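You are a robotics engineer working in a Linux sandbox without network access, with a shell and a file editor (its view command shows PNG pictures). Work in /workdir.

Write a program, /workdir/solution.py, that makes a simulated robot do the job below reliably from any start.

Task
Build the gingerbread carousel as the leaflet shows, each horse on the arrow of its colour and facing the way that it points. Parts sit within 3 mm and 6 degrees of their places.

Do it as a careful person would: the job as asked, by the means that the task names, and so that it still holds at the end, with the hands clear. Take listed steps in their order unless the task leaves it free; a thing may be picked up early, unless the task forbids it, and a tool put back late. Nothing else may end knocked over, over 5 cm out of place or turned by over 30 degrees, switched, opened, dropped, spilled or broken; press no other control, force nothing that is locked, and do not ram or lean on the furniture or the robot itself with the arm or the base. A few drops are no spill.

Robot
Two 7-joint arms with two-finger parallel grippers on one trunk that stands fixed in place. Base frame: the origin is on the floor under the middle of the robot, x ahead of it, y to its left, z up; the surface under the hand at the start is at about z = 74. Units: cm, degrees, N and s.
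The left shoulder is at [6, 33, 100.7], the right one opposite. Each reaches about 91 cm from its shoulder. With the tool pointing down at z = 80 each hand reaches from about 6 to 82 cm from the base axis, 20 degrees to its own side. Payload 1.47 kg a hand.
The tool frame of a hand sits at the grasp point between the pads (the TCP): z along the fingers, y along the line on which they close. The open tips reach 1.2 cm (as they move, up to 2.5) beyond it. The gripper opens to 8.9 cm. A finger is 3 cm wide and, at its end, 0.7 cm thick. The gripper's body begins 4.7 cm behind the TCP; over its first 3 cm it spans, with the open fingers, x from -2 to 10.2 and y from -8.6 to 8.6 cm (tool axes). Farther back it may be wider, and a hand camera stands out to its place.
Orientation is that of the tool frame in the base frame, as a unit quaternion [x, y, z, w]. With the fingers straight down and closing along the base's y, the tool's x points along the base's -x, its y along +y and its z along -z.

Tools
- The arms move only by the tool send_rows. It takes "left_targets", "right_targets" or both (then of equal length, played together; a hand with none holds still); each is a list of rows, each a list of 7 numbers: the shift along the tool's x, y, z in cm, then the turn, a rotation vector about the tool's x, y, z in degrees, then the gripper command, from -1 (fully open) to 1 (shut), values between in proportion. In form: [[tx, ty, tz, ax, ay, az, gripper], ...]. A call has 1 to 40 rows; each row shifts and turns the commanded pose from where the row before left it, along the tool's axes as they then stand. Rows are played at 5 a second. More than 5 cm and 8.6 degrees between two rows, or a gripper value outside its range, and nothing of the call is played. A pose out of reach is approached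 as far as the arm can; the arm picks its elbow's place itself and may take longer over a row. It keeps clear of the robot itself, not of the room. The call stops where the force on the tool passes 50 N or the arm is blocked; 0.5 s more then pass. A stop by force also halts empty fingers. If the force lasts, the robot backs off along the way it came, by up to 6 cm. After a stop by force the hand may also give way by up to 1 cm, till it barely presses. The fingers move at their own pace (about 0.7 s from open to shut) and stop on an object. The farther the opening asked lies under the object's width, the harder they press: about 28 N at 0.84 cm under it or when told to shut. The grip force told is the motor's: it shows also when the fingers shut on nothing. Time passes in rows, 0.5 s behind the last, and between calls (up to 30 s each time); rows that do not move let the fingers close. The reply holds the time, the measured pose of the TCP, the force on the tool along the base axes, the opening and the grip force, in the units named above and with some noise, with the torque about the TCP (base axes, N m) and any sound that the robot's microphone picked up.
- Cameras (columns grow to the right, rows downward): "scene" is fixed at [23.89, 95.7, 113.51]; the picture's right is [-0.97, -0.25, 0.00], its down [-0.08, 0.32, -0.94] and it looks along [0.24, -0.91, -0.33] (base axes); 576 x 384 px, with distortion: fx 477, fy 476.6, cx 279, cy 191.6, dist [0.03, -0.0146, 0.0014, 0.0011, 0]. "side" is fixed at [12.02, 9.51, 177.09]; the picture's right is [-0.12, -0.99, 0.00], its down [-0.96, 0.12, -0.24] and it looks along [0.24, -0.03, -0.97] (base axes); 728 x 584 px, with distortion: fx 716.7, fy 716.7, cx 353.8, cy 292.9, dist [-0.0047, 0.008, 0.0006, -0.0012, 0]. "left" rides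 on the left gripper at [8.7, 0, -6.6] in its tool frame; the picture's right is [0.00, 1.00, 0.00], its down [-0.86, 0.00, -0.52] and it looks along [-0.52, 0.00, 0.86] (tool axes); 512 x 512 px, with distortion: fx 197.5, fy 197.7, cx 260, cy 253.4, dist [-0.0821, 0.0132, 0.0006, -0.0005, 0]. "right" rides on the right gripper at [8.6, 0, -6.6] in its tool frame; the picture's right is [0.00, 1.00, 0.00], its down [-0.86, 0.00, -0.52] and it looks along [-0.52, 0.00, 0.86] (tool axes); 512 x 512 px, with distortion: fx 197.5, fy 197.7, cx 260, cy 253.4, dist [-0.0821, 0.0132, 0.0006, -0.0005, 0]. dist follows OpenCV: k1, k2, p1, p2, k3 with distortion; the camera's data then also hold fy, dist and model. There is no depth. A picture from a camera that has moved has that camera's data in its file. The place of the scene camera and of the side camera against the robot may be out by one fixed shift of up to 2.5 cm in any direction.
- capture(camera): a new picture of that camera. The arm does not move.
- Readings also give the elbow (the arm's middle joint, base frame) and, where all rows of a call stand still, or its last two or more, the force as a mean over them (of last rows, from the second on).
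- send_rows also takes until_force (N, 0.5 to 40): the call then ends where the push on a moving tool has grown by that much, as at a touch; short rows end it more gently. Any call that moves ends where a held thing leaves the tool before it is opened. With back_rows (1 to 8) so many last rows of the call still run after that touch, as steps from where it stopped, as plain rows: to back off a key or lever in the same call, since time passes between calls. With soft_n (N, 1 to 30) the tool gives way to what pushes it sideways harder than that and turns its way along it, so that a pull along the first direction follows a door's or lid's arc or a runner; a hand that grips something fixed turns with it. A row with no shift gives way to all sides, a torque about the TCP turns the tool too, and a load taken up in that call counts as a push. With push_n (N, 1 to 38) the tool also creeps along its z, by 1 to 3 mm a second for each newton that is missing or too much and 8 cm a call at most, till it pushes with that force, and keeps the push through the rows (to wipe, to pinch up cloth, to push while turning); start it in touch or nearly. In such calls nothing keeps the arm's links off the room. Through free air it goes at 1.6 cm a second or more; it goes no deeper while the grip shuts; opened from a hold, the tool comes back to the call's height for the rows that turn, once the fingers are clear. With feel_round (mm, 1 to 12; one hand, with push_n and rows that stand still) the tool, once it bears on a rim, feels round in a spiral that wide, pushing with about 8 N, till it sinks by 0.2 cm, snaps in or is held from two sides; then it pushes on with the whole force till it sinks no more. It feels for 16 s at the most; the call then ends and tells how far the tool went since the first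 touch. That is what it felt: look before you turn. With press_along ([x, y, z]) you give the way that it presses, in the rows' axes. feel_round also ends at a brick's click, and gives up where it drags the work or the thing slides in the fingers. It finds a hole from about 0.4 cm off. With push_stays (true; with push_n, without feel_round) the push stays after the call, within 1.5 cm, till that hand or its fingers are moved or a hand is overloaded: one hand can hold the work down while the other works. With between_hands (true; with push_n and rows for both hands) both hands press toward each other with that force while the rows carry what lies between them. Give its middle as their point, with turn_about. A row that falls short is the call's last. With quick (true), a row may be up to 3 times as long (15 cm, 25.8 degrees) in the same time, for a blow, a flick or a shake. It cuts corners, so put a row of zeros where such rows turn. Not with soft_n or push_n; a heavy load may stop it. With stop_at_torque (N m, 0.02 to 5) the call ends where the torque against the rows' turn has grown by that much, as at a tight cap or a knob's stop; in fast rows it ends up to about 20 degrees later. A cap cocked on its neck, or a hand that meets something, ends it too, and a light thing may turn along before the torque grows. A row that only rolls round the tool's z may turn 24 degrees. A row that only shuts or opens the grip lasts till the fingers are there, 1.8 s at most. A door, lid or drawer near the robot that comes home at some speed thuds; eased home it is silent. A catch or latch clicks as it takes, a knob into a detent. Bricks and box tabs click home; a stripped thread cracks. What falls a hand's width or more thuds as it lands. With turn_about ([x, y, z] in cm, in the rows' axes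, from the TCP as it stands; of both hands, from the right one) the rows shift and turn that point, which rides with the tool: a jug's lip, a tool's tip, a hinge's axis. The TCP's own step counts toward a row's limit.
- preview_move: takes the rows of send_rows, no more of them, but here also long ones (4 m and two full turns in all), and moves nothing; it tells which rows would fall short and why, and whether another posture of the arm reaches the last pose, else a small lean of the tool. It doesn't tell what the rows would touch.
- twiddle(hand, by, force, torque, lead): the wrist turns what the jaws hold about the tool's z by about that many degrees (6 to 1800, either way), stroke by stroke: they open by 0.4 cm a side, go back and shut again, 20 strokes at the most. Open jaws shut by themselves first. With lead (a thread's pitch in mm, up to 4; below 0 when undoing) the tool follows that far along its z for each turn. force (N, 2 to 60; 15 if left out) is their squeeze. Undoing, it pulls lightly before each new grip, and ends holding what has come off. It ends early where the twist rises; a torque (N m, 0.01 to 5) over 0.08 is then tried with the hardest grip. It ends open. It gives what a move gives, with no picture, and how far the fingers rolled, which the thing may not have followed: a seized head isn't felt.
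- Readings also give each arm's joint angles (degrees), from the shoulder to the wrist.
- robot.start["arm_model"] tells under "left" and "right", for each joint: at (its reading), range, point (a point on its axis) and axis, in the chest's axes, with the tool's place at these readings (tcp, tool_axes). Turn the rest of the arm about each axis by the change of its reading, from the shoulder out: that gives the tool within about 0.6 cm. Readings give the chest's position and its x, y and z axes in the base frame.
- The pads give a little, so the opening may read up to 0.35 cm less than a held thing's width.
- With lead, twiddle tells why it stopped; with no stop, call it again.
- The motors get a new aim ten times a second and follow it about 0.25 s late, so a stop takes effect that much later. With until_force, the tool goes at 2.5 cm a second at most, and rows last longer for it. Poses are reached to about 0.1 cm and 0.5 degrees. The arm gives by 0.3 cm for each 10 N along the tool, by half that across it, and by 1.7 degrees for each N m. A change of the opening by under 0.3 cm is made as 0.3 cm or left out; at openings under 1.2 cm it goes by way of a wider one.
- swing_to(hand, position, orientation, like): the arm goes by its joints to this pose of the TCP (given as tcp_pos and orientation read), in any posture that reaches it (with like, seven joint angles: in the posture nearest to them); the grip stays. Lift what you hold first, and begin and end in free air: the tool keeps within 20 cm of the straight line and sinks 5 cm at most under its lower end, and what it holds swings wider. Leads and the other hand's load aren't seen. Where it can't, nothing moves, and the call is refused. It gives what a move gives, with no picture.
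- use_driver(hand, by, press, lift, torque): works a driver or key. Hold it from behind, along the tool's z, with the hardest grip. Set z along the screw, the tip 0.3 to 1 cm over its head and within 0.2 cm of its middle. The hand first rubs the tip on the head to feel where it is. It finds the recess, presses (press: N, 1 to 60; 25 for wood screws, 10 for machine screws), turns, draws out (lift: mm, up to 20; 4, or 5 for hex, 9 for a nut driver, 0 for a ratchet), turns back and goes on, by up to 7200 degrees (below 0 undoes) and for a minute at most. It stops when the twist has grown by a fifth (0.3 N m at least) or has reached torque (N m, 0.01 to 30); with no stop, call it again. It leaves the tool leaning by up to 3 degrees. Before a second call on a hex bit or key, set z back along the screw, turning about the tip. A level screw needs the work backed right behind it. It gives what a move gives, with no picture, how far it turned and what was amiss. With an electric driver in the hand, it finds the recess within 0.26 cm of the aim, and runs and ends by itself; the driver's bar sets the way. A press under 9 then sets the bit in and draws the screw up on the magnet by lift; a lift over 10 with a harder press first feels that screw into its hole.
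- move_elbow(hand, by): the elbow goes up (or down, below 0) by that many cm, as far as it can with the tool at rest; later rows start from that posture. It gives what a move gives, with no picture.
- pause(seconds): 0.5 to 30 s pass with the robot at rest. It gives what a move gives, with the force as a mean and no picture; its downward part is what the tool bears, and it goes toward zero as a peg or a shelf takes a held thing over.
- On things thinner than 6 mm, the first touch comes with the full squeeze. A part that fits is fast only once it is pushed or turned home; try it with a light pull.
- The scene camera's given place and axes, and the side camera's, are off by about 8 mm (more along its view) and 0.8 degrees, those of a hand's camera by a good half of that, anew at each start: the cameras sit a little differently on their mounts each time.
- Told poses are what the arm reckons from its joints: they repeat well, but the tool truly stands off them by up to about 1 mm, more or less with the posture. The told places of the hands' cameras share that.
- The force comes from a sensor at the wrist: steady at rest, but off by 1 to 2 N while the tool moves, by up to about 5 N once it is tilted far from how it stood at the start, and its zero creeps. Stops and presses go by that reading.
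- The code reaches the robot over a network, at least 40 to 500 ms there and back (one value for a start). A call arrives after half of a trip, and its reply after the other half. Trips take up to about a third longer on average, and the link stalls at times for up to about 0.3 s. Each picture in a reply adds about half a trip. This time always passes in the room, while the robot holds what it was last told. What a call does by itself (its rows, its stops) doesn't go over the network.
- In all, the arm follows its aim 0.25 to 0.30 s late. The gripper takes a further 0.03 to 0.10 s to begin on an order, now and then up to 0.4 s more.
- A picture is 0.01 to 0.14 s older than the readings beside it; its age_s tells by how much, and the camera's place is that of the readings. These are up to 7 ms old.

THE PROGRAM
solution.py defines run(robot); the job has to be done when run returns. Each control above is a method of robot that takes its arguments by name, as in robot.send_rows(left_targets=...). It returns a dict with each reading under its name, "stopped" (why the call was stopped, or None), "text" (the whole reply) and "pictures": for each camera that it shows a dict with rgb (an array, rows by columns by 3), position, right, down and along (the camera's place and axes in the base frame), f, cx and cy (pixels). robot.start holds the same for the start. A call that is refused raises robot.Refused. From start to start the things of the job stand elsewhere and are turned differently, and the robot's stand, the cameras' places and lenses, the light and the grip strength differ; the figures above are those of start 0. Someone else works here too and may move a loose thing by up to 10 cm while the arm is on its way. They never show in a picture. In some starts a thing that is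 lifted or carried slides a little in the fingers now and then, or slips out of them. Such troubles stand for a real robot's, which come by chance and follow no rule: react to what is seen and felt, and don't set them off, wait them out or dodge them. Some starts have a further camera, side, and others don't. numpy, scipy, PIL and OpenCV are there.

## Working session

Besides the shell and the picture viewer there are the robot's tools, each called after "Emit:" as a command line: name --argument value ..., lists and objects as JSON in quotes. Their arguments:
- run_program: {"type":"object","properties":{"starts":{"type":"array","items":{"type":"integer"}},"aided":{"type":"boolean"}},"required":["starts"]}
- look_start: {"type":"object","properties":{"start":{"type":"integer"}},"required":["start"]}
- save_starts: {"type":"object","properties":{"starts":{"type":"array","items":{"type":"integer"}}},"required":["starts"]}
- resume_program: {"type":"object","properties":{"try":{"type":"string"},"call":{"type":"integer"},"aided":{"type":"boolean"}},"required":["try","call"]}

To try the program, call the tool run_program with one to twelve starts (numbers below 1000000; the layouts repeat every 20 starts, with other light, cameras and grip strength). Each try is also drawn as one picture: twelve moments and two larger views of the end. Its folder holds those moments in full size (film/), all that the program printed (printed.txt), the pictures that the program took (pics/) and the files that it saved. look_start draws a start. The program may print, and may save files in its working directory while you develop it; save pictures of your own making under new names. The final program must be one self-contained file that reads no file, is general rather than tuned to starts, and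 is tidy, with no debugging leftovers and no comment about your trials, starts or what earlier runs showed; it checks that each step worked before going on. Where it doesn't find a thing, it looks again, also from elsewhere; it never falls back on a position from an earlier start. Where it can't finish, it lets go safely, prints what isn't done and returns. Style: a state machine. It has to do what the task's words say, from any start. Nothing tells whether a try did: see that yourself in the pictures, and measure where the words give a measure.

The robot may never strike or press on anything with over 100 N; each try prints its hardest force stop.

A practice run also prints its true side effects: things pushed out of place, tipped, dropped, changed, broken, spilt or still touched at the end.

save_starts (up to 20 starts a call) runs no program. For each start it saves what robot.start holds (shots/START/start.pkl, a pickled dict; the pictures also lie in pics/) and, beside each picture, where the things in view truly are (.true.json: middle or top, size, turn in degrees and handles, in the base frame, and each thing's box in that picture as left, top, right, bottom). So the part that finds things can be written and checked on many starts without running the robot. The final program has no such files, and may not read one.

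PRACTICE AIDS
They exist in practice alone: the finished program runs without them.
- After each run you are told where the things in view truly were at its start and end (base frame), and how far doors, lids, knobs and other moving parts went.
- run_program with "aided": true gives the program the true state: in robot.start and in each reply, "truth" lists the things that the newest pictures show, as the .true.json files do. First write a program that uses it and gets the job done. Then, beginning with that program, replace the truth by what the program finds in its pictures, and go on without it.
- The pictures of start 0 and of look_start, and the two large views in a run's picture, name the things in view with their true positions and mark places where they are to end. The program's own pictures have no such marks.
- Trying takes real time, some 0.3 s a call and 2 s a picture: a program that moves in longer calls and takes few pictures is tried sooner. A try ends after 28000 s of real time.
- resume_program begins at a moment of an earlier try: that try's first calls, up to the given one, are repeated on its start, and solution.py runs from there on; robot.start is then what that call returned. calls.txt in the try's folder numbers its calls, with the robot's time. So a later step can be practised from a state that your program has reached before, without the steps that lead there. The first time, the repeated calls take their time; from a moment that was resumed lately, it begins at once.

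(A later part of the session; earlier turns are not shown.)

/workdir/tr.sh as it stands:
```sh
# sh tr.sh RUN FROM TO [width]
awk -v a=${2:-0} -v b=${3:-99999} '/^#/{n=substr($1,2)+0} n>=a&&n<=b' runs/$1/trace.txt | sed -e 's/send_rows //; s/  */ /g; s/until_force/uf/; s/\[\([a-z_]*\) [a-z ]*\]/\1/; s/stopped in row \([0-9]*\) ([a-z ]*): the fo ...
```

View /workdir/v/a.png

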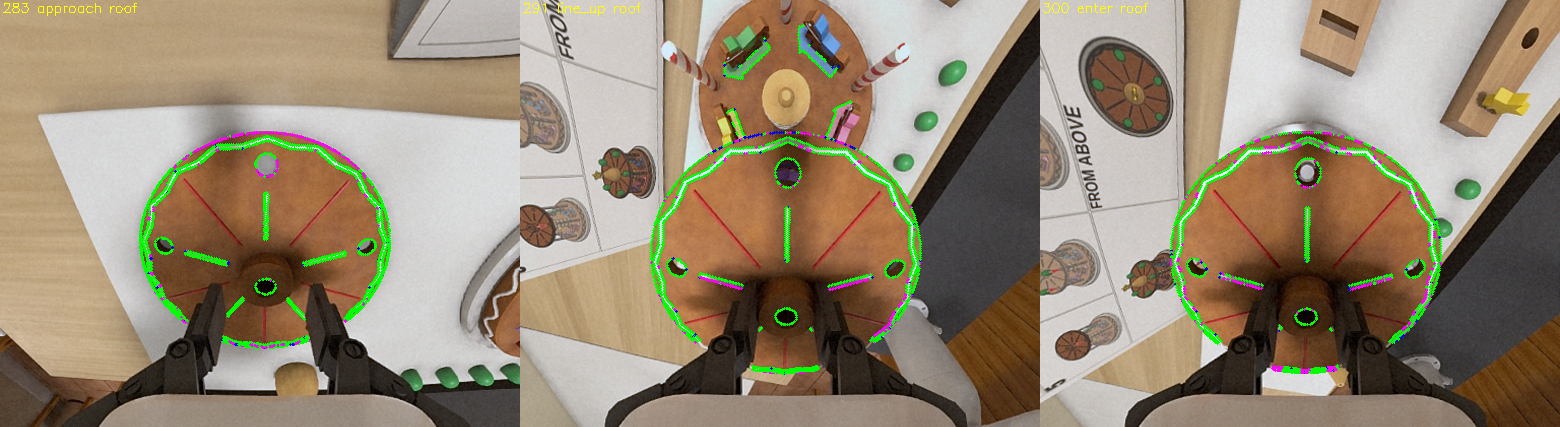

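```bash
cd /workdir; ls src; wc -l src/*.py; sh tr.sh 047_start116 280 296 260
```

```text
a_head.py
b_models.py
c_vision.py
d_motion.py
e_job.py
  185 src/a_head.py
  105 src/b_models.py
  351 src/c_vision.py
  216 src/d_motion.py
  912 src/e_job.py
 1769 total
#281 t563.8 approach left 5 [42.86, 36.1, 91.92] e(0.08 0.02 0.02) F[-0.9, -0.5, -0.6] o5.44 g0.1 
#282 t568.8 approach left 22 {'uf': 6} [42.82, 36.08, 81.36] e(0.04 0.00 -0.11) F[-0.8, -0.2, -0.5] o5.44 g0.0 
 fit roof sup 0.85 n 1490 [ 0.071 -0.004 0.013 0. 0. -0.02 -0.022] rel [ 0.714 30.017 -2.968] yaw -0.3 tilt 0.0
 fit roof sup 0.87 n 2608 [ 0.052 -0.005 0.005 0. 0. -0.015 -0.014] rel [ 0.694 30.016 -2.975] yaw -0.3 tilt 0.0
== approach roof -> take n 283 cpu 3.0 
#284 t573.1 take left 7 {'uf': 4} [42.91, 36.08, 78.67] e(0.08 0.01 -0.05) F[-0.6, 0.2, -0.6] o5.44 g0.3 
#285 t574.0 take left 1 [42.91, 36.08, 78.67] e(0.08 0.01 -0.05) F[-0.8, 0.1, -0.5] o4.04 g0.1 
#286 t576.1 take left 2 [42.91, 36.09, 78.69] e(0.08 0.02 -0.03) F[-0.9, -0.1, -0.6] o4.49 g0.0 
#287 t577.5 take left 2 [42.91, 36.09, 78.69] e(0.08 0.02 -0.03) F[-0.9, -0.4, -0.7] o3.92 g2.5 
#288 t579.4 take left 2 [42.91, 36.08, 78.67] e(0.08 0.01 -0.05) F[-0.4, -0.2, -1.0] o3.72 g21.6 stopped in row 2 (left hand): the held thing left the tool; the commanded p 
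== take roof -> carry n 288 cpu 0.0 grasp [-0.083 -0.004 3.25 ] tilt 0.2
#289 t585.0 carry left 25 [38.74, 17.35, 97.18] e(-0.03 0.03 0.03) F[-0.9, 0.0, -2.0] o3.64 g18.4 
#290 t586.0 carry left 2 {'uf': 3} [38.74, 17.38, 97.17] e(-0.03 0.06 0.02) F[-0.8, -0.1, -2.0] o3.64 g18.2 
== carry roof -> line_up n 290 cpu 0.0 
 fit roof sup 0.78 n 1459 [ 0.053 0.045 0.037 -0.121 -0.512 0.085 -0.017] rel [-3.753 11.407 15.587] yaw -72.3 tilt 0.3
 fit roof sup 0.78 n 1459 [ 0.045 0.044 -0.063 -0.122 0.487 0.084 -0.017] rel [-3.753 11.407 15.587] yaw -72.3 tilt 0.3
 fit roof sup 0.78 n 1458 [ 0.045 0.045 -0.062 -0.12 0.479 0.083 -0.016] rel [-3.753 11.408 15.585] yaw -72.3 tilt 0.3
 fit base sup 0.94 n 146 [-0.018 0.02 0.014 0.027 0.012 -0.209 -0.008] rel [-0.018 0.02 0.014] yaw -0.2 tilt 0.0
#292 t590.6 line_up left 10 [42.55, 6.09, 97.12] e(-0.13 0.05 -0.03) F[-0.8, 0.0, -1.8] o3.64 g18.8 
== line_up roof -> enter n 292 cpu 2.0 grasp [-0.02 0.05 3.189] tilt 0.4
#293 t594.4 enter left 16 {'uf': 2.5} [42.6, 6.16, 92.03] e(-0.08 0.12 -0.07) m(-0.08 0.11 0.43) F[-0.8, 0.2, -2.1] o3.64 g17.9 
#294 t595.6 enter left 3 {'uf': 2.5} [42.63, 6.08, 91.89] e(-0.12 0.12 -0.08) m(-0.05 0.03 0.29) F[-0.5, -0.4, -2.2] o3.64 g18.4 
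#295 t596.6 enter left 2 {'uf': 2.5} [42.63, 6.08, 91.89] e(-0.17 0.14 -0.08) m(-0.05 0.03 0.29) F[-0.4, -0.2, -2.0] o3.64 g18.3 
#296 t597.5 enter left 2 {'uf': 2.5} [42.75, 6.03, 91.95] e(-0.07 0.11 -0.03) m(0.07 -0.02 0.35) F[-0.8, -0.2, -2.0] o3.64 g18.0 
```

```bash
cd /workdir; cat src/d_motion.py
```

```text
# ------------------------------------------------------------------------------------ motion

FULL_OPENING = 8.9
CAMERA = np.array([8.7, 0, -6.6])       # in the tool frame
PALM = -4.2                             # how far back along the tool's z a held part may reach
WRIST = 24.7                            # how far the wrist lies behind the TCP


# A grip: the opening on the way down, the thing's greatest and least width, how much less is asked, and the least force.
Jaws = namedtuple('Jaws', 'clear widest narrowest under force')


class Mishap(Exception):
    """The job can't be finished."""


def lowest_tip(tool, opening):
    """The height of the fingertips' lowest edge."""
    return apply(tool, box((-1.5, 1.5), [0], [finger_reach(opening)]))[:, 2].min()


def corner_grip(place, yaw, lean, jaws):
    """The tool's pose with the fingertips as low as place and the pads beside it; if it leans, their lower corners."""
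    tool = pointing_down((0, 0, 0), yaw, lean)
    pad = apply(tool, (np.clip(lean / 30, -1, 1), 0, finger_reach(jaws.widest) - 0.5))
    return shifted(tool, np.subtract(place, (*pad[:2], lowest_tip(tool, jaws.widest))))


def hand_clearance(tool, opening, points):
    """The least gap between points and the room that the hand sweeps as it comes down to this pose."""
    tip, half, leans = finger_reach(opening), opening / 2, tilt_of(tool) > 1
    blocks = [(-1.55, 1.55, half + 0.75, tip), (-1, 1, half + 1.5, tip - 0.8), (-1.4, 1.4, half + 3.3, tip - 4.2),
              (-1.4, 1.4, 5.8 + 0.32 * opening, tip - 5.3), (-3, 3.5, 5.9, -4.7), (-6, 6, 6, -7.3), (3, 10.6, 2.6, -5.8),
              (-9, 9, 9, -20)]
    points = points[np.linalg.norm(points[:, :2] - apply(tool, (0, 0, -12))[:2], axis=1) < (24 if leans else 13)]
    x, y, z = apply(inverse(tool), np.vstack([points - (0, 0, up) for up in range(0, 14 if leans else 1, 2)])).T
    return min(np.max([back - x, x - front, abs(y) - side, z - low], axis=0).min(initial=9) for back, front, side, low in blocks)


def joint_chain(model, angles):
    """The elbow's place and the tool's pose, in the chest's frame, at these joint angles."""
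    axes = unit(np.array(model['axis'], float))
    turns = Rotation.from_rotvec(axes * (np.asarray(angles) - model['at'])[:, None], degrees=True).as_matrix()
    R, shift, joints = np.eye(3), np.zeros(3), []
    for point, joint_turn in zip(np.array(model['point'], float), turns):
        joints.append(R @ point + shift)
        shift, R = shift + R @ (point - joint_turn @ point), R @ joint_turn
    return joints[3], R @ model['tcp'] + shift, R @ np.array(model['tool_axes']).T


class Arm:
    """One arm with its gripper and camera. readings is shared by both arms."""

    def __init__(self, robot, side, readings):
        self.robot, self.side, self.readings = robot, side, readings
        self.sign = 1 if side == 'left' else -1
        self.model = robot.start['arm_model'][side]
        self.chest = np.array(readings['chest position'], float)
        self.shoulder = pose(self.chest + self.model['point'][1])
        self.asked = FULL_OPENING
        self.forget()

    def forget(self):
        """Goes back to the told poses of the TCP and the camera."""
        self.mount, self.cast = np.eye(4), None
        self.offset, self.eye_offset = np.zeros(3), np.zeros(3)     # what the told places of the TCP and the camera lack
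        self.aim = self.tool

    @property
    def tool(self):
        return pose(self.readings[self.side + '_tcp_pos'] + self.offset, Rotation.from_quat(self.readings[self.side + '_orientation']))

    @property
    def opening(self):
        return self.readings[self.side + '_opening']

    @property
    def squeeze(self):
        return self.readings[self.side + '_grip_force']

    @property
    def force(self):
        return np.array(self.readings[self.side + '_force'])

    def heading(self, T):
        offset = T[:2, 3] - self.shoulder[:2, 3]
        return np.degrees(np.arctan2(offset[1], offset[0]))

    def note(self, reply):
        """Keeps a reply's readings. True if its move ran to the end."""
        self.readings.update(reply)
        if 'heard: crash' in reply['text']:
            raise Mishap('something broke')
        miss = unstep(inverse(self.aim) @ self.tool)
        if reply['stopped'] or np.linalg.norm(miss[:3]) > 0.6 or np.linalg.norm(miss[3:]) > 2.5:
            self.aim = self.tool
            return False
        return True

    def posture(self, goal):
        """Joint angles for the pose, with the elbow up and no farther out than the shoulder."""
        heading = self.heading(goal)
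        usual = np.array([-self.sign * heading, 0, 0, 115, 0, 65, -self.sign * np.clip(wrap(heading - yaw_of(goal)), -165, 165)])
        low, high = np.array(self.model['range'], float).T + [[3], [-3]]
        low[0], high[0] = -85, 85

        def errors(angles):
            elbow, place, axes = joint_chain(self.model, angles)
            twist = Rotation.from_matrix(goal[:3, :3].T @ axes).as_rotvec()
            outward = max(0, self.sign * (elbow[1] - self.model['point'][1][1]) + 3) if self.side == 'right' else 0
            return np.r_[place + self.chest - goal[:3, 3], 30 * twist, 0.002 * (angles - usual)[[0, 2]], 0.15 * outward]

        return least_squares(errors, np.clip(usual, low + 1, high - 1), bounds=(low, high)).x

    def reaches(self, goal):
        """Whether the joints have a posture for the pose, also somewhat higher up."""
        for T in (goal, raised(goal, 12)):
            _, place, axes = joint_chain(self.model, self.posture(T))
            if np.linalg.norm(place + self.chest - T[:3, 3]) > 0.3 or abs(axes - T[:3, :3]).max() > 0.02:
                return False
        return True

    def within_reach(self, T):
        """T, or the nearest place at its height that the wrist reaches."""
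        *way, up = apply(T, (0, 0, -WRIST)) - self.shoulder[:3, 3]
        reach, farthest = np.hypot(*way), 7.6 + np.sqrt(max(63 ** 2 - up ** 2, 0))
        return shifted(T, np.array([*way, 0]) * (np.clip(reach, 22, farthest) / reach - 1))

    def level_way(self, start, goal, pace):
        """Legs from start to goal on which the wrist turns the way that keeps it within its range."""
        first, last = (self.heading(T) + wrap(yaw_of(T) - self.heading(T)) for T in (start, goal))
        middle = pointing_down((start[:3, 3] + goal[:3, 3]) / 2, (first + last) / 2, (pitch_of(start) + pitch_of(goal)) / 2)
        return [(middle, pace), (goal, pace)]

    def swing(self, goal):
        """Goes through free air, by the joints if the robot finds a way."""
        try:
            reply = self.robot.swing_to(hand=self.side, position=(goal[:3, 3] - self.offset).tolist(), like=self.posture(goal).tolist(),
                                        orientation=Rotation.from_matrix(goal[:3, :3]).as_quat().tolist())
        except self.robot.Refused:
            return self.move(*self.level_way(self.aim, goal, 3))
        self.aim = goal
        return self.note(reply)

    def move(self, *legs, **guards):
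        """Goes along straight lines and settles; each leg is a (pose, cm per row) pair. True if nothing stopped it."""
        rows, jaws = [], 1 - 2 * self.asked / FULL_OPENING
        for goal, pace in legs:
            start = self.aim
            shift, twist = goal[:3, 3] - start[:3, 3], unstep(inverse(start) @ goal)[3:]
            count = int(np.ceil(max(np.linalg.norm(shift) / pace, np.linalg.norm(twist) / 8, 1)))
            for k in range(count):
                axes = (start @ step(np.r_[0, 0, 0, twist * k / count]))[:3, :3]
                rows.append([*(axes.T @ shift / count), *(twist / count), jaws])
            self.aim = goal
        return self.send(rows + [[0] * 6 + [jaws]], **guards)

    def send(self, rows, **guards):
        for first in range(0, len(rows), 40):
            reply = self.robot.send_rows(**{self.side + '_targets': np.array(rows[first:first + 40]).tolist()}, **guards)
            if reply['stopped']:
                break
        return self.note(reply)

    def grip(self, *openings):
        """Takes the jaws to these openings, one after the other."""
        self.asked = openings[-1]
        self.send([[0] * 6 + [1 - 2 * opening / FULL_OPENING] for opening in openings])

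    def pinch(self, jaws):
        """Shuts lightly on a brittle thing. False if nothing is there.

        The jaws press hard once they are asked for a millimetre less than a rigid thing's width. Short
        of that their force varies from one shutting to the next, so they try till it is enough.
        """
        width = jaws.widest
        self.grip(width + 0.02)
        for attempt in range(12):
            if self.squeeze >= jaws.force * (1 if attempt < 8 else 0.6):
                return True
            if self.squeeze > 0.6:
                width = max(width, self.opening - 0.03)
            else:
                width = max(jaws.narrowest, min(width, self.opening + 0.01))
            self.grip(width + 0.5, width - jaws.under)
        return False

    def look(self):
        view = View(self.robot.capture(camera=self.side)['pictures'][self.side], self.mount, self.eye_offset, self.cast)
        view.tool, view.open_rows = self.tool, 0.6 * len(view.rgb)
        view.others = [(hand_model(self.opening), view.tool)]
        return view

    def adopt(self, views, mount, shift):
        """Takes on a calibration, and makes the told places of the TCP agree with those of the camera."""
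        terms = np.vstack([np.c_[view.tool[:3, :3], np.eye(3)] for view in views] + [np.c_[np.zeros((3, 3)), 0.3 * np.eye(3)]])
        gaps = np.concatenate([view.told[:3, 3] - view.tool[:3, 3] for view in views] + [np.zeros(3)])
        self.mount, self.cast = mount, np.median([view.cast for view in views], axis=0)
        self.eye_offset, self.offset = shift, shift + np.linalg.lstsq(terms, gaps, rcond=None)[0][3:]
        self.aim = shifted(self.aim, self.offset)

    def lower(self, goal, pace=0.5, force=6):
        """Goes down to goal under a force guard. False if something holds the tool back.

        The guard may also trip in free air, so one stop that leaves no load behind doesn't count.
        """
        unloaded, height = self.force[2], np.inf
        while True:
            arrived = self.move((goal, pace), until_force=force)
            if self.force[2] - unloaded > 0.7 * force:
                return False
            if arrived or self.tool[2, 3] < goal[2, 3] + 0.12:
                return True
            if height - self.tool[2, 3] < 0.15:
                return False
            height = self.tool[2, 3]
```

```bash
cd /workdir; sed -n 1,470p src/e_job.py
```

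```text
# ------------------------------------------------------------------------ the kinds of parts

BASE_HEIGHT = 78.4      # first guess at the base's top; the calibration measures it
BOARD = -3.0            # the board's top, from the base's top
LEANS = -55, 35         # how far a hand may lean with its fingertips on the board
PARKING = 46            # how far beside the base an idle hand waits


class Kind:
    """What is known of one kind of part. Heights count from its origin, which is at its bottom."""
    waits = BOARD       # the height of its origin at the start, from the base's top
    racked = 0          # how deep it stands in its rack
    host = None         # the kind that it goes onto, if not the base
    sinks = 1.6         # how far it goes down from the first touch of its seat
    floor = 1.7         # the height of what lies under the fingertips when it is seated
    symmetry = 0        # the turn that leaves it the same; 0 if it is round
    spins = ()          # turns that only its fine marks tell apart
    flip = None         # the turn upside down that leaves its outline much the same
    sway = 14           # how far it may pivot between the pads
    soft = False        # whether it gives in the grip
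    waists = [0.9]      # the heights at which it may be gripped when it has fallen over
    girth = 0.4         # half its thickness there
    edge_jaws = None    # the grip across its edges there, if it is flat
    slant = 0           # how much that grip's line rises
    samples = None      # points inside it by their colours, the most telling colour first
    rights = 3          # the tilt from which it rights itself on the board; None if it can't stand there

    def __init__(self, name, model, marks, hold, jaws, mate, **traits):
        self.name, self.model, self.marks, self.jaws = name, model, marks, jaws
        self.hold = hold                    # the height of the TCP in the grip
        self.mate = mate                    # the radius of what fits its seat
        self.plain = self.fine = model      # for the search, and for close views
        self.__dict__.update(traits)
        self.points = np.vstack([piece.points for piece in model])
        self.height = self.points[:, 2].max()
        self.radius = np.hypot(*self.points[:, :2].T).max()
        self.flat = self.edge_jaws is not None
        self.tips = hold - finger_reach(jaws.widest)
        self.samples = self.samples or {colour: inner_points([piece for piece in self.plain if piece.colour == colour])
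                                        for colour in (marks[0][0], 'brown') if any(piece.colour == colour for piece in self.plain)}

    def grip_pose(self, T, yaw, lean):
        """The tool's pose in the grip on a part that stands at T."""
        tool = corner_grip((*T[:2, 3], T[2, 3] + self.tips), yaw, lean, self.jaws)
        return T @ inverse(upright(T[:3, 3], yaw_of(T))) @ tool


def horse_kind(colour):
    return Kind(colour + ' horse', horse_model(colour), [(colour, 4.3, 0, 0.8), (colour, 4.7, 0.8, 0.3)],
                5.6, Jaws(2.0, 0.9, 0.9, 0.085, 2), 1.5,
                waits=-2.4, racked=1.2, symmetry=360, waists=[4.1], edge_jaws=Jaws(6.5, 5.2, 4.6, 0.085, 2), slant=12)


KINDS = {kind.name: kind for kind in (
    Kind('column', COLUMN, [('wafer', z, 0.8, 0.9) for z in (1, 3, 5, 7)] + [('tan', 9.6, 0.8, 0.9), ('wafer', 0, 3, -0.3)],
         8.8, Jaws(5.0, 3.6, 3.5, 0.085, 2), 1.8, plain=PLAIN_COLUMN, waists=[5.2], girth=1.8, rights=10),
    Kind('stick', STICK, [('striped', z, radius, share) for z in range(3, 12) for radius, share in ((0, 0.9), (1.6, -1))],
         10.0, Jaws(2.2, 1.0, 1.0, 0.215, 3), 0.5,
         waits=-1.6, racked=1.6, plain=PLAIN_STICK, fine=STRIPED_STICK, spins=range(0, 180, 12), waists=[7.5, 10.8], girth=0.5,
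         flip=pose((0, 0, 11.6)) @ turn('xz', 180, 28), samples={'rosy': np.linspace((0, 0, 0.3), (0, 0, 11.3), 30)}),
    Kind('roof', ROOF, [('brown', 0.8, 4.5, 0.8), ('brown', 0.8, 7, 0.8), ('white', 0, 11.5, 0.8)],
         3.3, Jaws(5.4, 4.02, 3.95, 0.18, 2.8), 7.8,
         sinks=2.0, floor=0.85, symmetry=72, spins=range(0, 72, 18), soft=True, plain=PLAIN_ROOF, girth=8,
         flip=pose((0, 0, 0.85)) @ turn('x', 180)),
    Kind('gumdrop', GUMDROP, [('green', 0.8, 0.4, 0.9), ('green', 1.6, 0, 0.9)],
         2.75, Jaws(3.5, 2.24, 2.08, 0.085, 1.6), 0.55, host='stick', sinks=1.2, floor=0.1, sway=0, girth=1.1, rights=35),
    Kind('cone', CONE, [('tan', 1, 1.6, 0.9), ('tan', 3, 0.8, 0.9), ('tan', 5, 0, 0.9)],
         2.5, Jaws(6.5, 5.22, 4.95, 0.085, 2), 2.05, host='roof', floor=0.15, sway=18, waists=[1.2], girth=2.3, rights=35),
    Kind('star', STAR, [('yellow', 3.6, 0, 0.9), ('yellow', 3.9, 0.5, 0.6)],
         5.5, Jaws(2.0, 0.8, 0.8, 0.085, 2), 0.26, host='cone', waits=-1.6, racked=1.7, symmetry=180, sway=0,
         waists=[4.1], rights=None, edge_jaws=Jaws(4.6, 3.3, 2.7, 0.085, 2)))}
BASE_MARKS = [(colour, 0, 6.4, 0.05) for colour in ARROW_COLOURS] + [('brown', 0, 3.4, 0.8)]


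# A grip on a part that lies at pose. back is the hand's lean that stands the part up, or None if it can't lean so far.
Grip = namedtuple('Grip', 'cost arm pose tool jaws back')


class Part:
    """One part. seat is its place in the base's frame, and pose is where it was seen to wait (None: unknown).

    Once it has strayed, last is the place where it was last known to be.
    """

    def __init__(self, kind, seat):
        self.kind, self.seat, self.pose, self.last, self.placed, self.tries = kind, seat, None, None, False, 0


def slack(level, height, tilt=0, yaw=3):
    return level, level, height, tilt, tilt, yaw


def rack_shape(kind, place):
    """The top of the rack round a part that waits at this place, as a list of (model, pose) pairs."""
    return [([Solid('tan', disc(2.2, -0.5, kind.racked, sides=8))], pose(place))] if kind.racked else []


def standing_pose(views, kind, place, reach, others):
    """The upright pose near a place that agrees best with the views, and its score."""
    return max((best_pose(views, kind.plain, upright(place, yaw), level_changes(reach, 0.3), others, margin=2)
                for yaw in np.arange(0, kind.symmetry or 1, 15 if kind.flat else 6)), key=lambda entry: entry[1])


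def recognise(views, kind, place):
    """The best pose of a standing part of this kind near a place, and how sure it is (1 at most)."""
    rack = rack_shape(kind, place)
    T, score = standing_pose(views, kind, place, 0.9, rack)
    if score < 0.3:
        return T, 0
    fit = Fit(views, kind.model, T, slack(0.3, 0.02), rack)
    return fit.pose, score * fit.support


def recognise_tumbled(clues, kind, guesses, place, floor, others):
    """The best fit of a part of this kind near a place, from these guesses and from any way in which it may lie."""
    views, tried = [clue.view for clue in clues], []
    axes, most = slice(0 if kind.symmetry else 2, 3), len(guesses) + (2 if kind.name == 'stick' else 6)

    def fit_near(T):
        T = with_spin(views, kind, T, others, 0.45)
        return Fit(views, kind.fine, T, slack(0.4, 0.4, 8, 8), others, T @ pose((0, 0, kind.height / 2)), reaches=(4, 3, 2, 1.5))

    def merit(fit):
        return fit.met * fit.support ** 3

    for T in guesses + tumbled_poses(clues, list(kind.samples.values()), place, floor):
        if kind.flip is not None and T[2, 2] < 0:
            T = T @ kind.flip
        if len(tried) < most and all(abs(T - U)[:3, axes].max() > 0.4 for U in tried):
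            tried.append(T)
    best = max(map(fit_near, tried), key=merit)
    for _ in range(4):
        again = fit_near(best.pose)
        if merit(again) < 1.1 * merit(best):
            break
        best = again
    return best


def with_spin(views, kind, T, others, slide=0):
    """T, spun about its axis and slid along it so that a stick's stripes or the roof's piping agree with the views."""
    if not kind.spins:
        return T
    slides = lattice([0], [0], span(slide, 0.15), [0], [0], [0])
    return max((best_pose(views, kind.fine, T @ turn('z', yaw), slides, others) for yaw in kind.spins), key=lambda entry: entry[1])[0]


def with_ends(views, T, others):
    """A stick's pose, screwed along its stripes to where they begin and end. Close views of an end count most."""
    heights, redness = np.arange(-3.8, 15.4, 0.1), 0
    for view in views:
        x, y, z = apply(inverse(T), view.eye)
        aside = (np.radians(80 * heights) - np.arctan2(y, x) + np.pi / 2) % np.pi - np.pi / 2
        points = apply(T @ turn('z', np.degrees(np.arctan2(y, x))), np.c_[0.5 * np.cos(aside), 0.5 * np.sin(aside), heights])
        pixels, size = view.project(points), np.hypot(x, y) / (x * x + y * y + (z - heights) ** 2)
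        weight = np.cos(aside) * size ** 3 * view.shows(pixels) * in_sight(view, points, others)
        redness += weight * (sample(view.mask('rosy'), pixels) - 0.3)
    slide = heights[np.convolve(redness, np.ones(120), 'valid').argmax()] + 0.15
    return T @ upright((0, 0, slide), 80 * slide)


def nearest_views(views, place, count=3):
    return sorted((view for view in views if view.shows(view.project(place), 25)),
                  key=lambda view: np.linalg.norm(view.eye - place))[:count]


# ----------------------------------------------------------------------------------- the job

BASE_OUTLINE = np.vstack([disc(10.8, BOARD, -2.5)] + [lathe([(radius, 0)]) for radius in (2.5, 5, 7.5, 9.5)])
LEAFLET = np.array([(14.6 + 0.58 * up, y, up - 4) for up in range(0, 28, 3) for y in range(-18, 25, 3)])
BOARD_PLACES = lattice(np.arange(-17, 9, 2.5), span(40, 2.5), [BOARD])
TABLE_ROOM = lattice(np.arange(-23, 14, 0.5), span(48, 0.5), np.arange(BOARD - 0.8, 15, 0.6))


class Job:
    """The state machine: each state is a method that returns the next one."""

    def __init__(self, robot):
        self.robot, readings = robot, dict(robot.start)
        self.arms = [Arm(robot, 'right', readings), Arm(robot, 'left', readings)]
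        self.views = [View(picture) for picture in robot.start['pictures'].values()]
        self.parts, self.racks, self.parked, self.starts = [], [], set(), 0
        self.board = self.base = self.base_model = None     # the base's pose at first and now, and its model
        self.arm = self.part = self.jaws = None             # what is in use
        self.pick_yaw = self.place_yaw = self.lean = None   # the hand's turn at the part and at its seat, and its lean
        self.pick = self.put = None                         # the tool's pose at the grip, and where a fallen part is set down
        self.grasp = self.seat = None                       # the held part's pose in the tool frame, and its seat as seen
        self.misses, self.aside = 0, None                   # failed tries at this seat, and how far off its middle the next one aims

    def run(self):
        state = self.find_base
        while state:
            try:
                state = state()
            except (Mishap, self.robot.Refused, np.linalg.LinAlgError) as reason:
                print('Stopped:', reason)
                state = self.give_up if state not in (self.give_up, self.finish) else None

    # ---- what is where

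    def known(self, but=None, base=None):
        """Every part of known place but one, with its pose."""
        base = self.base if base is None else base
        return [(part, base @ part.seat if part.placed else part.pose) for part in self.parts
                if part is not but and (part.placed or part.pose is not None)]

    def shapes(self, but=None, base=None):
        """What may hide a part, as (model, pose) pairs."""
        racks = [shape for kind, place in self.racks for shape in rack_shape(kind, place)]
        return [(part.kind.model, T) for part, T in self.known(but, base)] + racks

    def obstacles(self, but=None):
        racks = [place + lattice(span(2, 1), span(2.5, 1.25), [kind.racked]) for kind, place in self.racks]
        return np.vstack([apply(self.base, BASE_OUTLINE)] + [apply(T, part.kind.points) for part, T in self.known(but)] + racks)

    def surroundings(self):
        """What the hand has to keep clear of while it works on the present part."""
        return np.vstack([self.obstacles(but=self.part), apply(self.board, LEAFLET)])

    def nearest(self, name):
        """The part of this name whose seat is nearest to that of the present part."""
        return min((part for part in self.parts if part.kind.name == name), key=lambda part: apart(part.seat, self.part.seat))

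    def is_vacant(self, T):
        taken = [(self.base, 10.5)] + [(U, 10 if part.kind.name == 'roof' else 1.6) for part, U in self.known()]
        return all(apart(T, U) > radius for U, radius in taken)

    def ground(self, place):
        """The point of the roof, the base or the board that lies under a place."""
        roof = self.nearest('roof')
        top = roof.seat[2, 3] + roof.kind.floor if roof.placed else 0
        return np.append(place[:2], self.base[2, 3] + (top if apart(pose(place), self.base) < 9.5 else BOARD))

    def spot(self, views):
        """Gives every waiting part of unknown place the best place at which the views show one of its kind."""
        wanted = [part for part in self.parts if part.pose is None and part.last is None and not part.placed]
        for kind in sorted(dict.fromkeys(part.kind for part in wanted), key=lambda kind: -kind.radius):
            places = likely_places(views, kind.marks, self.base[2, 3] + kind.waits, max(2.2, kind.radius))
            found = [recognise(nearest_views(views, place), kind, place) for place in places
                     if nearest_views(views, place) and self.is_vacant(pose(place))]
            found = [T for T, sureness in sorted(found, key=lambda entry: -entry[1]) if sureness > 0.2]
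            found = [T for k, T in enumerate(found) if self.is_vacant(T) and all(apart(T, U) > 1.5 for U in found[:k])]
            parts = [part for part in wanted if part.kind is kind]
            for part, T in zip(parts, sorted(found[:len(parts)], key=lambda T: apart(T, self.base))):
                part.pose = T
                if kind.racked and not part.tries:
                    self.racks.append((kind, T[:3, 3]))

    def hunt(self, views, near=None):
        """The present part's pose, however it stands or lies, anywhere or near a place. None if the views don't show it."""
        kind, others = self.part.kind, [(self.base_model[:1], self.base)] + self.shapes(but=self.part)
        clues = {view: Clue(view, list(kind.samples), [(self.base_model, self.base)] + others[1:]) for view in views}
        room = apply(self.board, TABLE_ROOM)
        room = room if near is None else room[np.linalg.norm(room - near, axis=1) < 4]
        best = None
        for place in blobs(clues.values(), room, max(2 * kind.girth, 1.5)):
            nearest = [clues[view] for view in nearest_views(views, place, 4)]
            if len(nearest) > 1:
                guesses = [] if self.part.pose is None else [self.part.pose]
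                if kind.rights:
                    guesses.append(standing_pose([clue.view for clue in nearest], kind, self.ground(place), 1.5, others)[0])
                fit = recognise_tumbled(nearest, kind, guesses, place, self.board[2, 3] + BOARD - 1.4, others)
                if fit.support > 0.4 and fit.met > max(25, 10 * kind.height) and (best is None or fit.support > best.support):
                    best = fit
            if best and (best.support > 0.6 or best.met > 200):
                break
        return best and best.pose

    def refine(self, view, part):
        """Measures a standing part near where it was seen. None if it isn't there."""
        kind, others = part.kind, self.shapes(but=part)
        fit = Fit([view], kind.model, part.pose, slack(0.3, 0.02), others)
        if fit.support < 0.7:
            T, _ = best_pose([view], kind.model, part.pose, level_changes(0.6, 0.15, span(6, 3) if kind.symmetry else [0]), others)
            fit = max(fit, Fit([view], kind.model, T, slack(0.3, 0.02), others), key=lambda fit: fit.support)
        return fit.pose if fit.support > 0.4 else None

    def carousel_in(self, view, reaches=(0.45,)):
        """The base's pose as this view shows it, by the roof once that is on. None if it isn't there."""
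        roof = self.nearest('roof')
        model, seat = (ROOF, roof.seat) if roof.placed else (self.base_model, np.eye(4))
        others = self.shapes(but=roof if roof.placed else None)
        for reach in reaches:
            T, _ = best_pose([view], model, self.base @ seat, level_changes(reach, 0.15 if reach < 1 else 0.25), others)
            fit = Fit([view], model, T, (0.3, 0.3, 0.15, 0.3, 0.3, 0.7), others)
            if fit.support > 0.5:
                return fit.pose @ inverse(seat)
        return None

    def seat_in(self, view):
        """Where the present part's origin is to end, as this view shows it. None if the carousel isn't there."""
        base = self.carousel_in(view, (0.45, 11))
        if base is None:
            return None
        self.base = upright((*base[:2, 3], self.base[2, 3]), yaw_of(base))
        seat = base @ self.part.seat
        if self.part.kind.host:
            host = self.nearest(self.part.kind.host)
            T = Fit([view], host.kind.model, base @ host.seat, slack(0.15, 0.02, yaw=0.5), self.shapes(host, base)).pose
            seat = upright((*T[:2, 3], seat[2, 3]), yaw_of(seat))
        return seat

    def is_seated(self, view):
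        """Whether the view shows the present part in its seat."""
        part, kind = self.part, self.part.kind
        base = self.base if kind.name == 'roof' else self.carousel_in(view)
        if base is None:
            return False
        others = [(self.base_model[:1], base)] + self.shapes(part, base)
        fit = Fit([view], kind.fine, base @ part.seat, slack(0.1, 0.2, 1, 2), others)
        seat = inverse(base) @ fit.pose
        if (fit.support < 0.5 or apart(seat, part.seat) > 0.27 or not -0.35 < seat[2, 3] - part.seat[2, 3] < 0.25
                or np.linalg.norm(fit.change[3:6]) > 4.5):
            return False
        if kind.name in ('roof', 'cone'):
            part.seat = upright((*seat[:2, 3], part.seat[2, 3]), yaw_of(seat))
        return True

    # ---- getting about

    def free_height(self):
        """The TCP's height from which an empty hand may swing anywhere."""
        return max(self.obstacles()[:, 2].max(), self.base[2, 3] + 10) + 7.5

    def rise(self, arm):
        if arm.aim[2, 3] < self.free_height() - 0.5:
            arm.move((arm.within_reach(at_height(arm.aim, self.free_height())), 3))

    def park(self, arm):
        if arm not in self.parked:
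            self.rise(arm)
            y = arm.sign * max(28 if arm.side == 'right' else 45, arm.sign * self.board[1, 3] + PARKING)
            arm.swing(pointing_down((35, y, self.base[2, 3] + 30), 0))
            self.parked.add(arm)

    def use(self, arm):
        """Gives the room over the table to one arm."""
        self.park(self.arms[1 - self.arms.index(arm)])
        self.parked.discard(arm)
        self.arm = arm

    def intrusion(self, arm, place):
        """How much too near to the parked hand a working one is at this place."""
        return max(0, arm.sign * (self.board[1, 3] - place[1]) - PARKING + 15)

    def travel(self, goal):
        """Takes the empty hand to goal's place and turn, at a height clear of everything."""
        self.rise(self.arm)
        self.arm.swing(self.arm.within_reach(at_height(goal, max(goal[2, 3], self.free_height()))))

    def descend(self, goal):
        """Takes the hand over goal, and down to it under a force guard."""
        self.arm.move((at_height(goal, max(goal[2, 3], self.free_height() - 4)), 2.5))
        if self.arm.aim[2, 3] > goal[2, 3]:
            self.arm.lower(goal)

    def overview(self, turn_of_hand):
        """Two pictures of the working arm's side of the table."""
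        views = []
        for ahead, aside in ((-13, 18), (-1, 30)):
            self.travel(pointing_down(self.board[:3, 3] + (ahead, self.arm.sign * aside, 24), turn_of_hand))
            views.append(self.arm.look())
        return views

    def views_round(self, place, height):
        """Pictures of a place from three sides, with the TCP at least this high over it and clear of everything."""
        self.use(min(self.arms, key=lambda arm: abs(apart(pose(place), arm.shoulder) - 45) - 5 * (arm is self.arm)
                     + 5 * self.intrusion(arm, place - (0, 6 * arm.sign, 0))))
        arm, points, views = self.arm, self.surroundings(), []
        for yaw in (-120, 0, 120):
            station = arm.within_reach(pointing_down(place + (0, 0, height), arm.heading(pose(place)) + yaw))
            while hand_clearance(station, arm.opening, points) < 1.5 and station[2, 3] < self.free_height():
                station = arm.within_reach(raised(station, 1.5))
            self.travel(station)
            if arm.aim[2, 3] > station[2, 3] + 0.5:
                arm.lower(station)
            views.append(arm.look())
        return views

    def cost(self, arm, tool, jaws, points):
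        """How awkward a pose of the tool is, by the room round the hand and the wrist, the wrist's turn and the arm's reach."""
        wrist = tool @ pose((0, 0, -WRIST))
        twist, reach = abs(wrap(yaw_of(tool) - arm.heading(wrist))), apart(wrist, arm.shoulder)
        points = points[points[:, 2] > lowest_tip(tool, jaws.widest) - 0.05]
        return (20 * max(0, 1.0 - hand_clearance(tool, jaws.clear, points)) + twist / 300 + max(0, twist - 150) / 4
                + max(0, reach - 58) / 3 + max(0, 26 - reach) / 3 + reach / 100 + 0.15 * (arm is not self.arm)
                + 3 * max(0, self.board[1, 3] - 48 - wrist[1, 3]) + 3 * max(self.intrusion(arm, T[:3, 3]) for T in (tool, wrist)))

    # ---- getting ready

    def find_base(self):
        """Finds the base in the pictures at hand, else in new ones."""
        self.starts += 1
        if self.starts > 4:
            raise Mishap('the base could not be measured')
        for place in likely_places(self.views, BASE_MARKS, BASE_HEIGHT, 8)[:3]:
            misfit, base, colours = min((arrow_ring(view, place) for view in self.views), key=lambda entry: entry[0])
            if misfit < 0.8:
                self.board = self.base = base
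                self.base_model, self.parts = base_model(colours), list_parts(colours)
                return self.calibrate_cameras
        return self.look_for_base

    def look_for_base(self):
        self.views, self.parked = [], set()
        for arm in self.arms:
            for y in (8, 32):
                arm.swing(pointing_down((34 + 3 * self.starts, arm.sign * y, BASE_HEIGHT + 30), -arm.sign * 20 * self.starts))
                self.views.append(arm.look())
        return self.find_base

    def calibrate_cameras(self):
        """Each hand camera sees the base from several sides and heights, which shows how it sits on its mount."""
        overview = []
        for arm in self.arms:
            self.use(arm)
            arm.forget()
            fits, guess = [], self.base
            for station in calibration_stations(arm, self.base):
                self.travel(station)
                if arm.aim[2, 3] > station[2, 3] + 0.1:
                    arm.lower(station)
                view = arm.look()
                T, _ = best_pose([view], self.base_model, guess, level_changes(3, 0.25, span(3, 3)), margin=2)
                fit = Fit([view], self.base_model, T, (1, 1, 1, 2, 2, 2), reaches=(4, 3, 2, 1.5))
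                if fit.support > 0.6:
                    fits.append((view, fit))
                    guess = at_height(self.base, fit.pose[2, 3])
            mount, base, misfit = calibrate(fits, self.base) if len(fits) > 4 else (None, None, np.inf)
            if misfit > 2.5 or (overview and apart(base, self.base) > 0.7):
                self.rise(arm)
                return self.look_for_base
            if not overview:
                self.board = self.base = base
            arm.adopt([view for view, _ in fits], mount, self.base[:3, 3] - base[:3, 3])
            overview += self.overview(0)
        self.spot(overview)
        return self.choose

    # ---- taking a part

    def plans(self, lean):
        """The ways to take the present part to its seat with this lean: (cost, arm, turn at the part, turn at the seat)."""
        part, kind = self.part, self.part.kind
        seat, points, plans = self.base @ part.seat, self.surroundings(), []

        def cost(arm, T, yaw):
            beside = np.linalg.norm(points[:, :2] - T[:2, 3], axis=1) > kind.mate + 0.5
            return self.cost(arm, kind.grip_pose(T, yaw, lean), kind.jaws, points[beside])

        for arm in self.arms:
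            picks = yaw_of(part.pose) + np.arange(0, 360, 180 if kind.flat else kind.symmetry or 15)
            pick_costs = [cost(arm, part.pose, yaw) for yaw in picks]
            if kind.symmetry:
                plans += [(price + cost(arm, seat, yaw + turned), arm, yaw, yaw + turned) for price, yaw in zip(pick_costs, picks)
                          for turned in yaw_of(seat) - yaw_of(part.pose) + np.arange(0, 360, kind.symmetry)]
            else:
                plans += [(min(pick_costs) + cost(arm, seat, yaw), arm, picks[np.argmin(pick_costs)], yaw) for yaw in picks]
        return plans

    def choose(self):
        """Takes the next part, the arm for it, and the hand's turn at both ends. The hand leans only for want of room.

        A part that hasn't been seen yet is looked for first, since it may stand in the way.
        """
        waiting = [part for part in self.parts if not part.placed]
        if not waiting:
            print('The carousel is built.')
            return self.finish
        self.part = part = next((part for part in waiting if part.pose is None and part.last is None), waiting[0])
```

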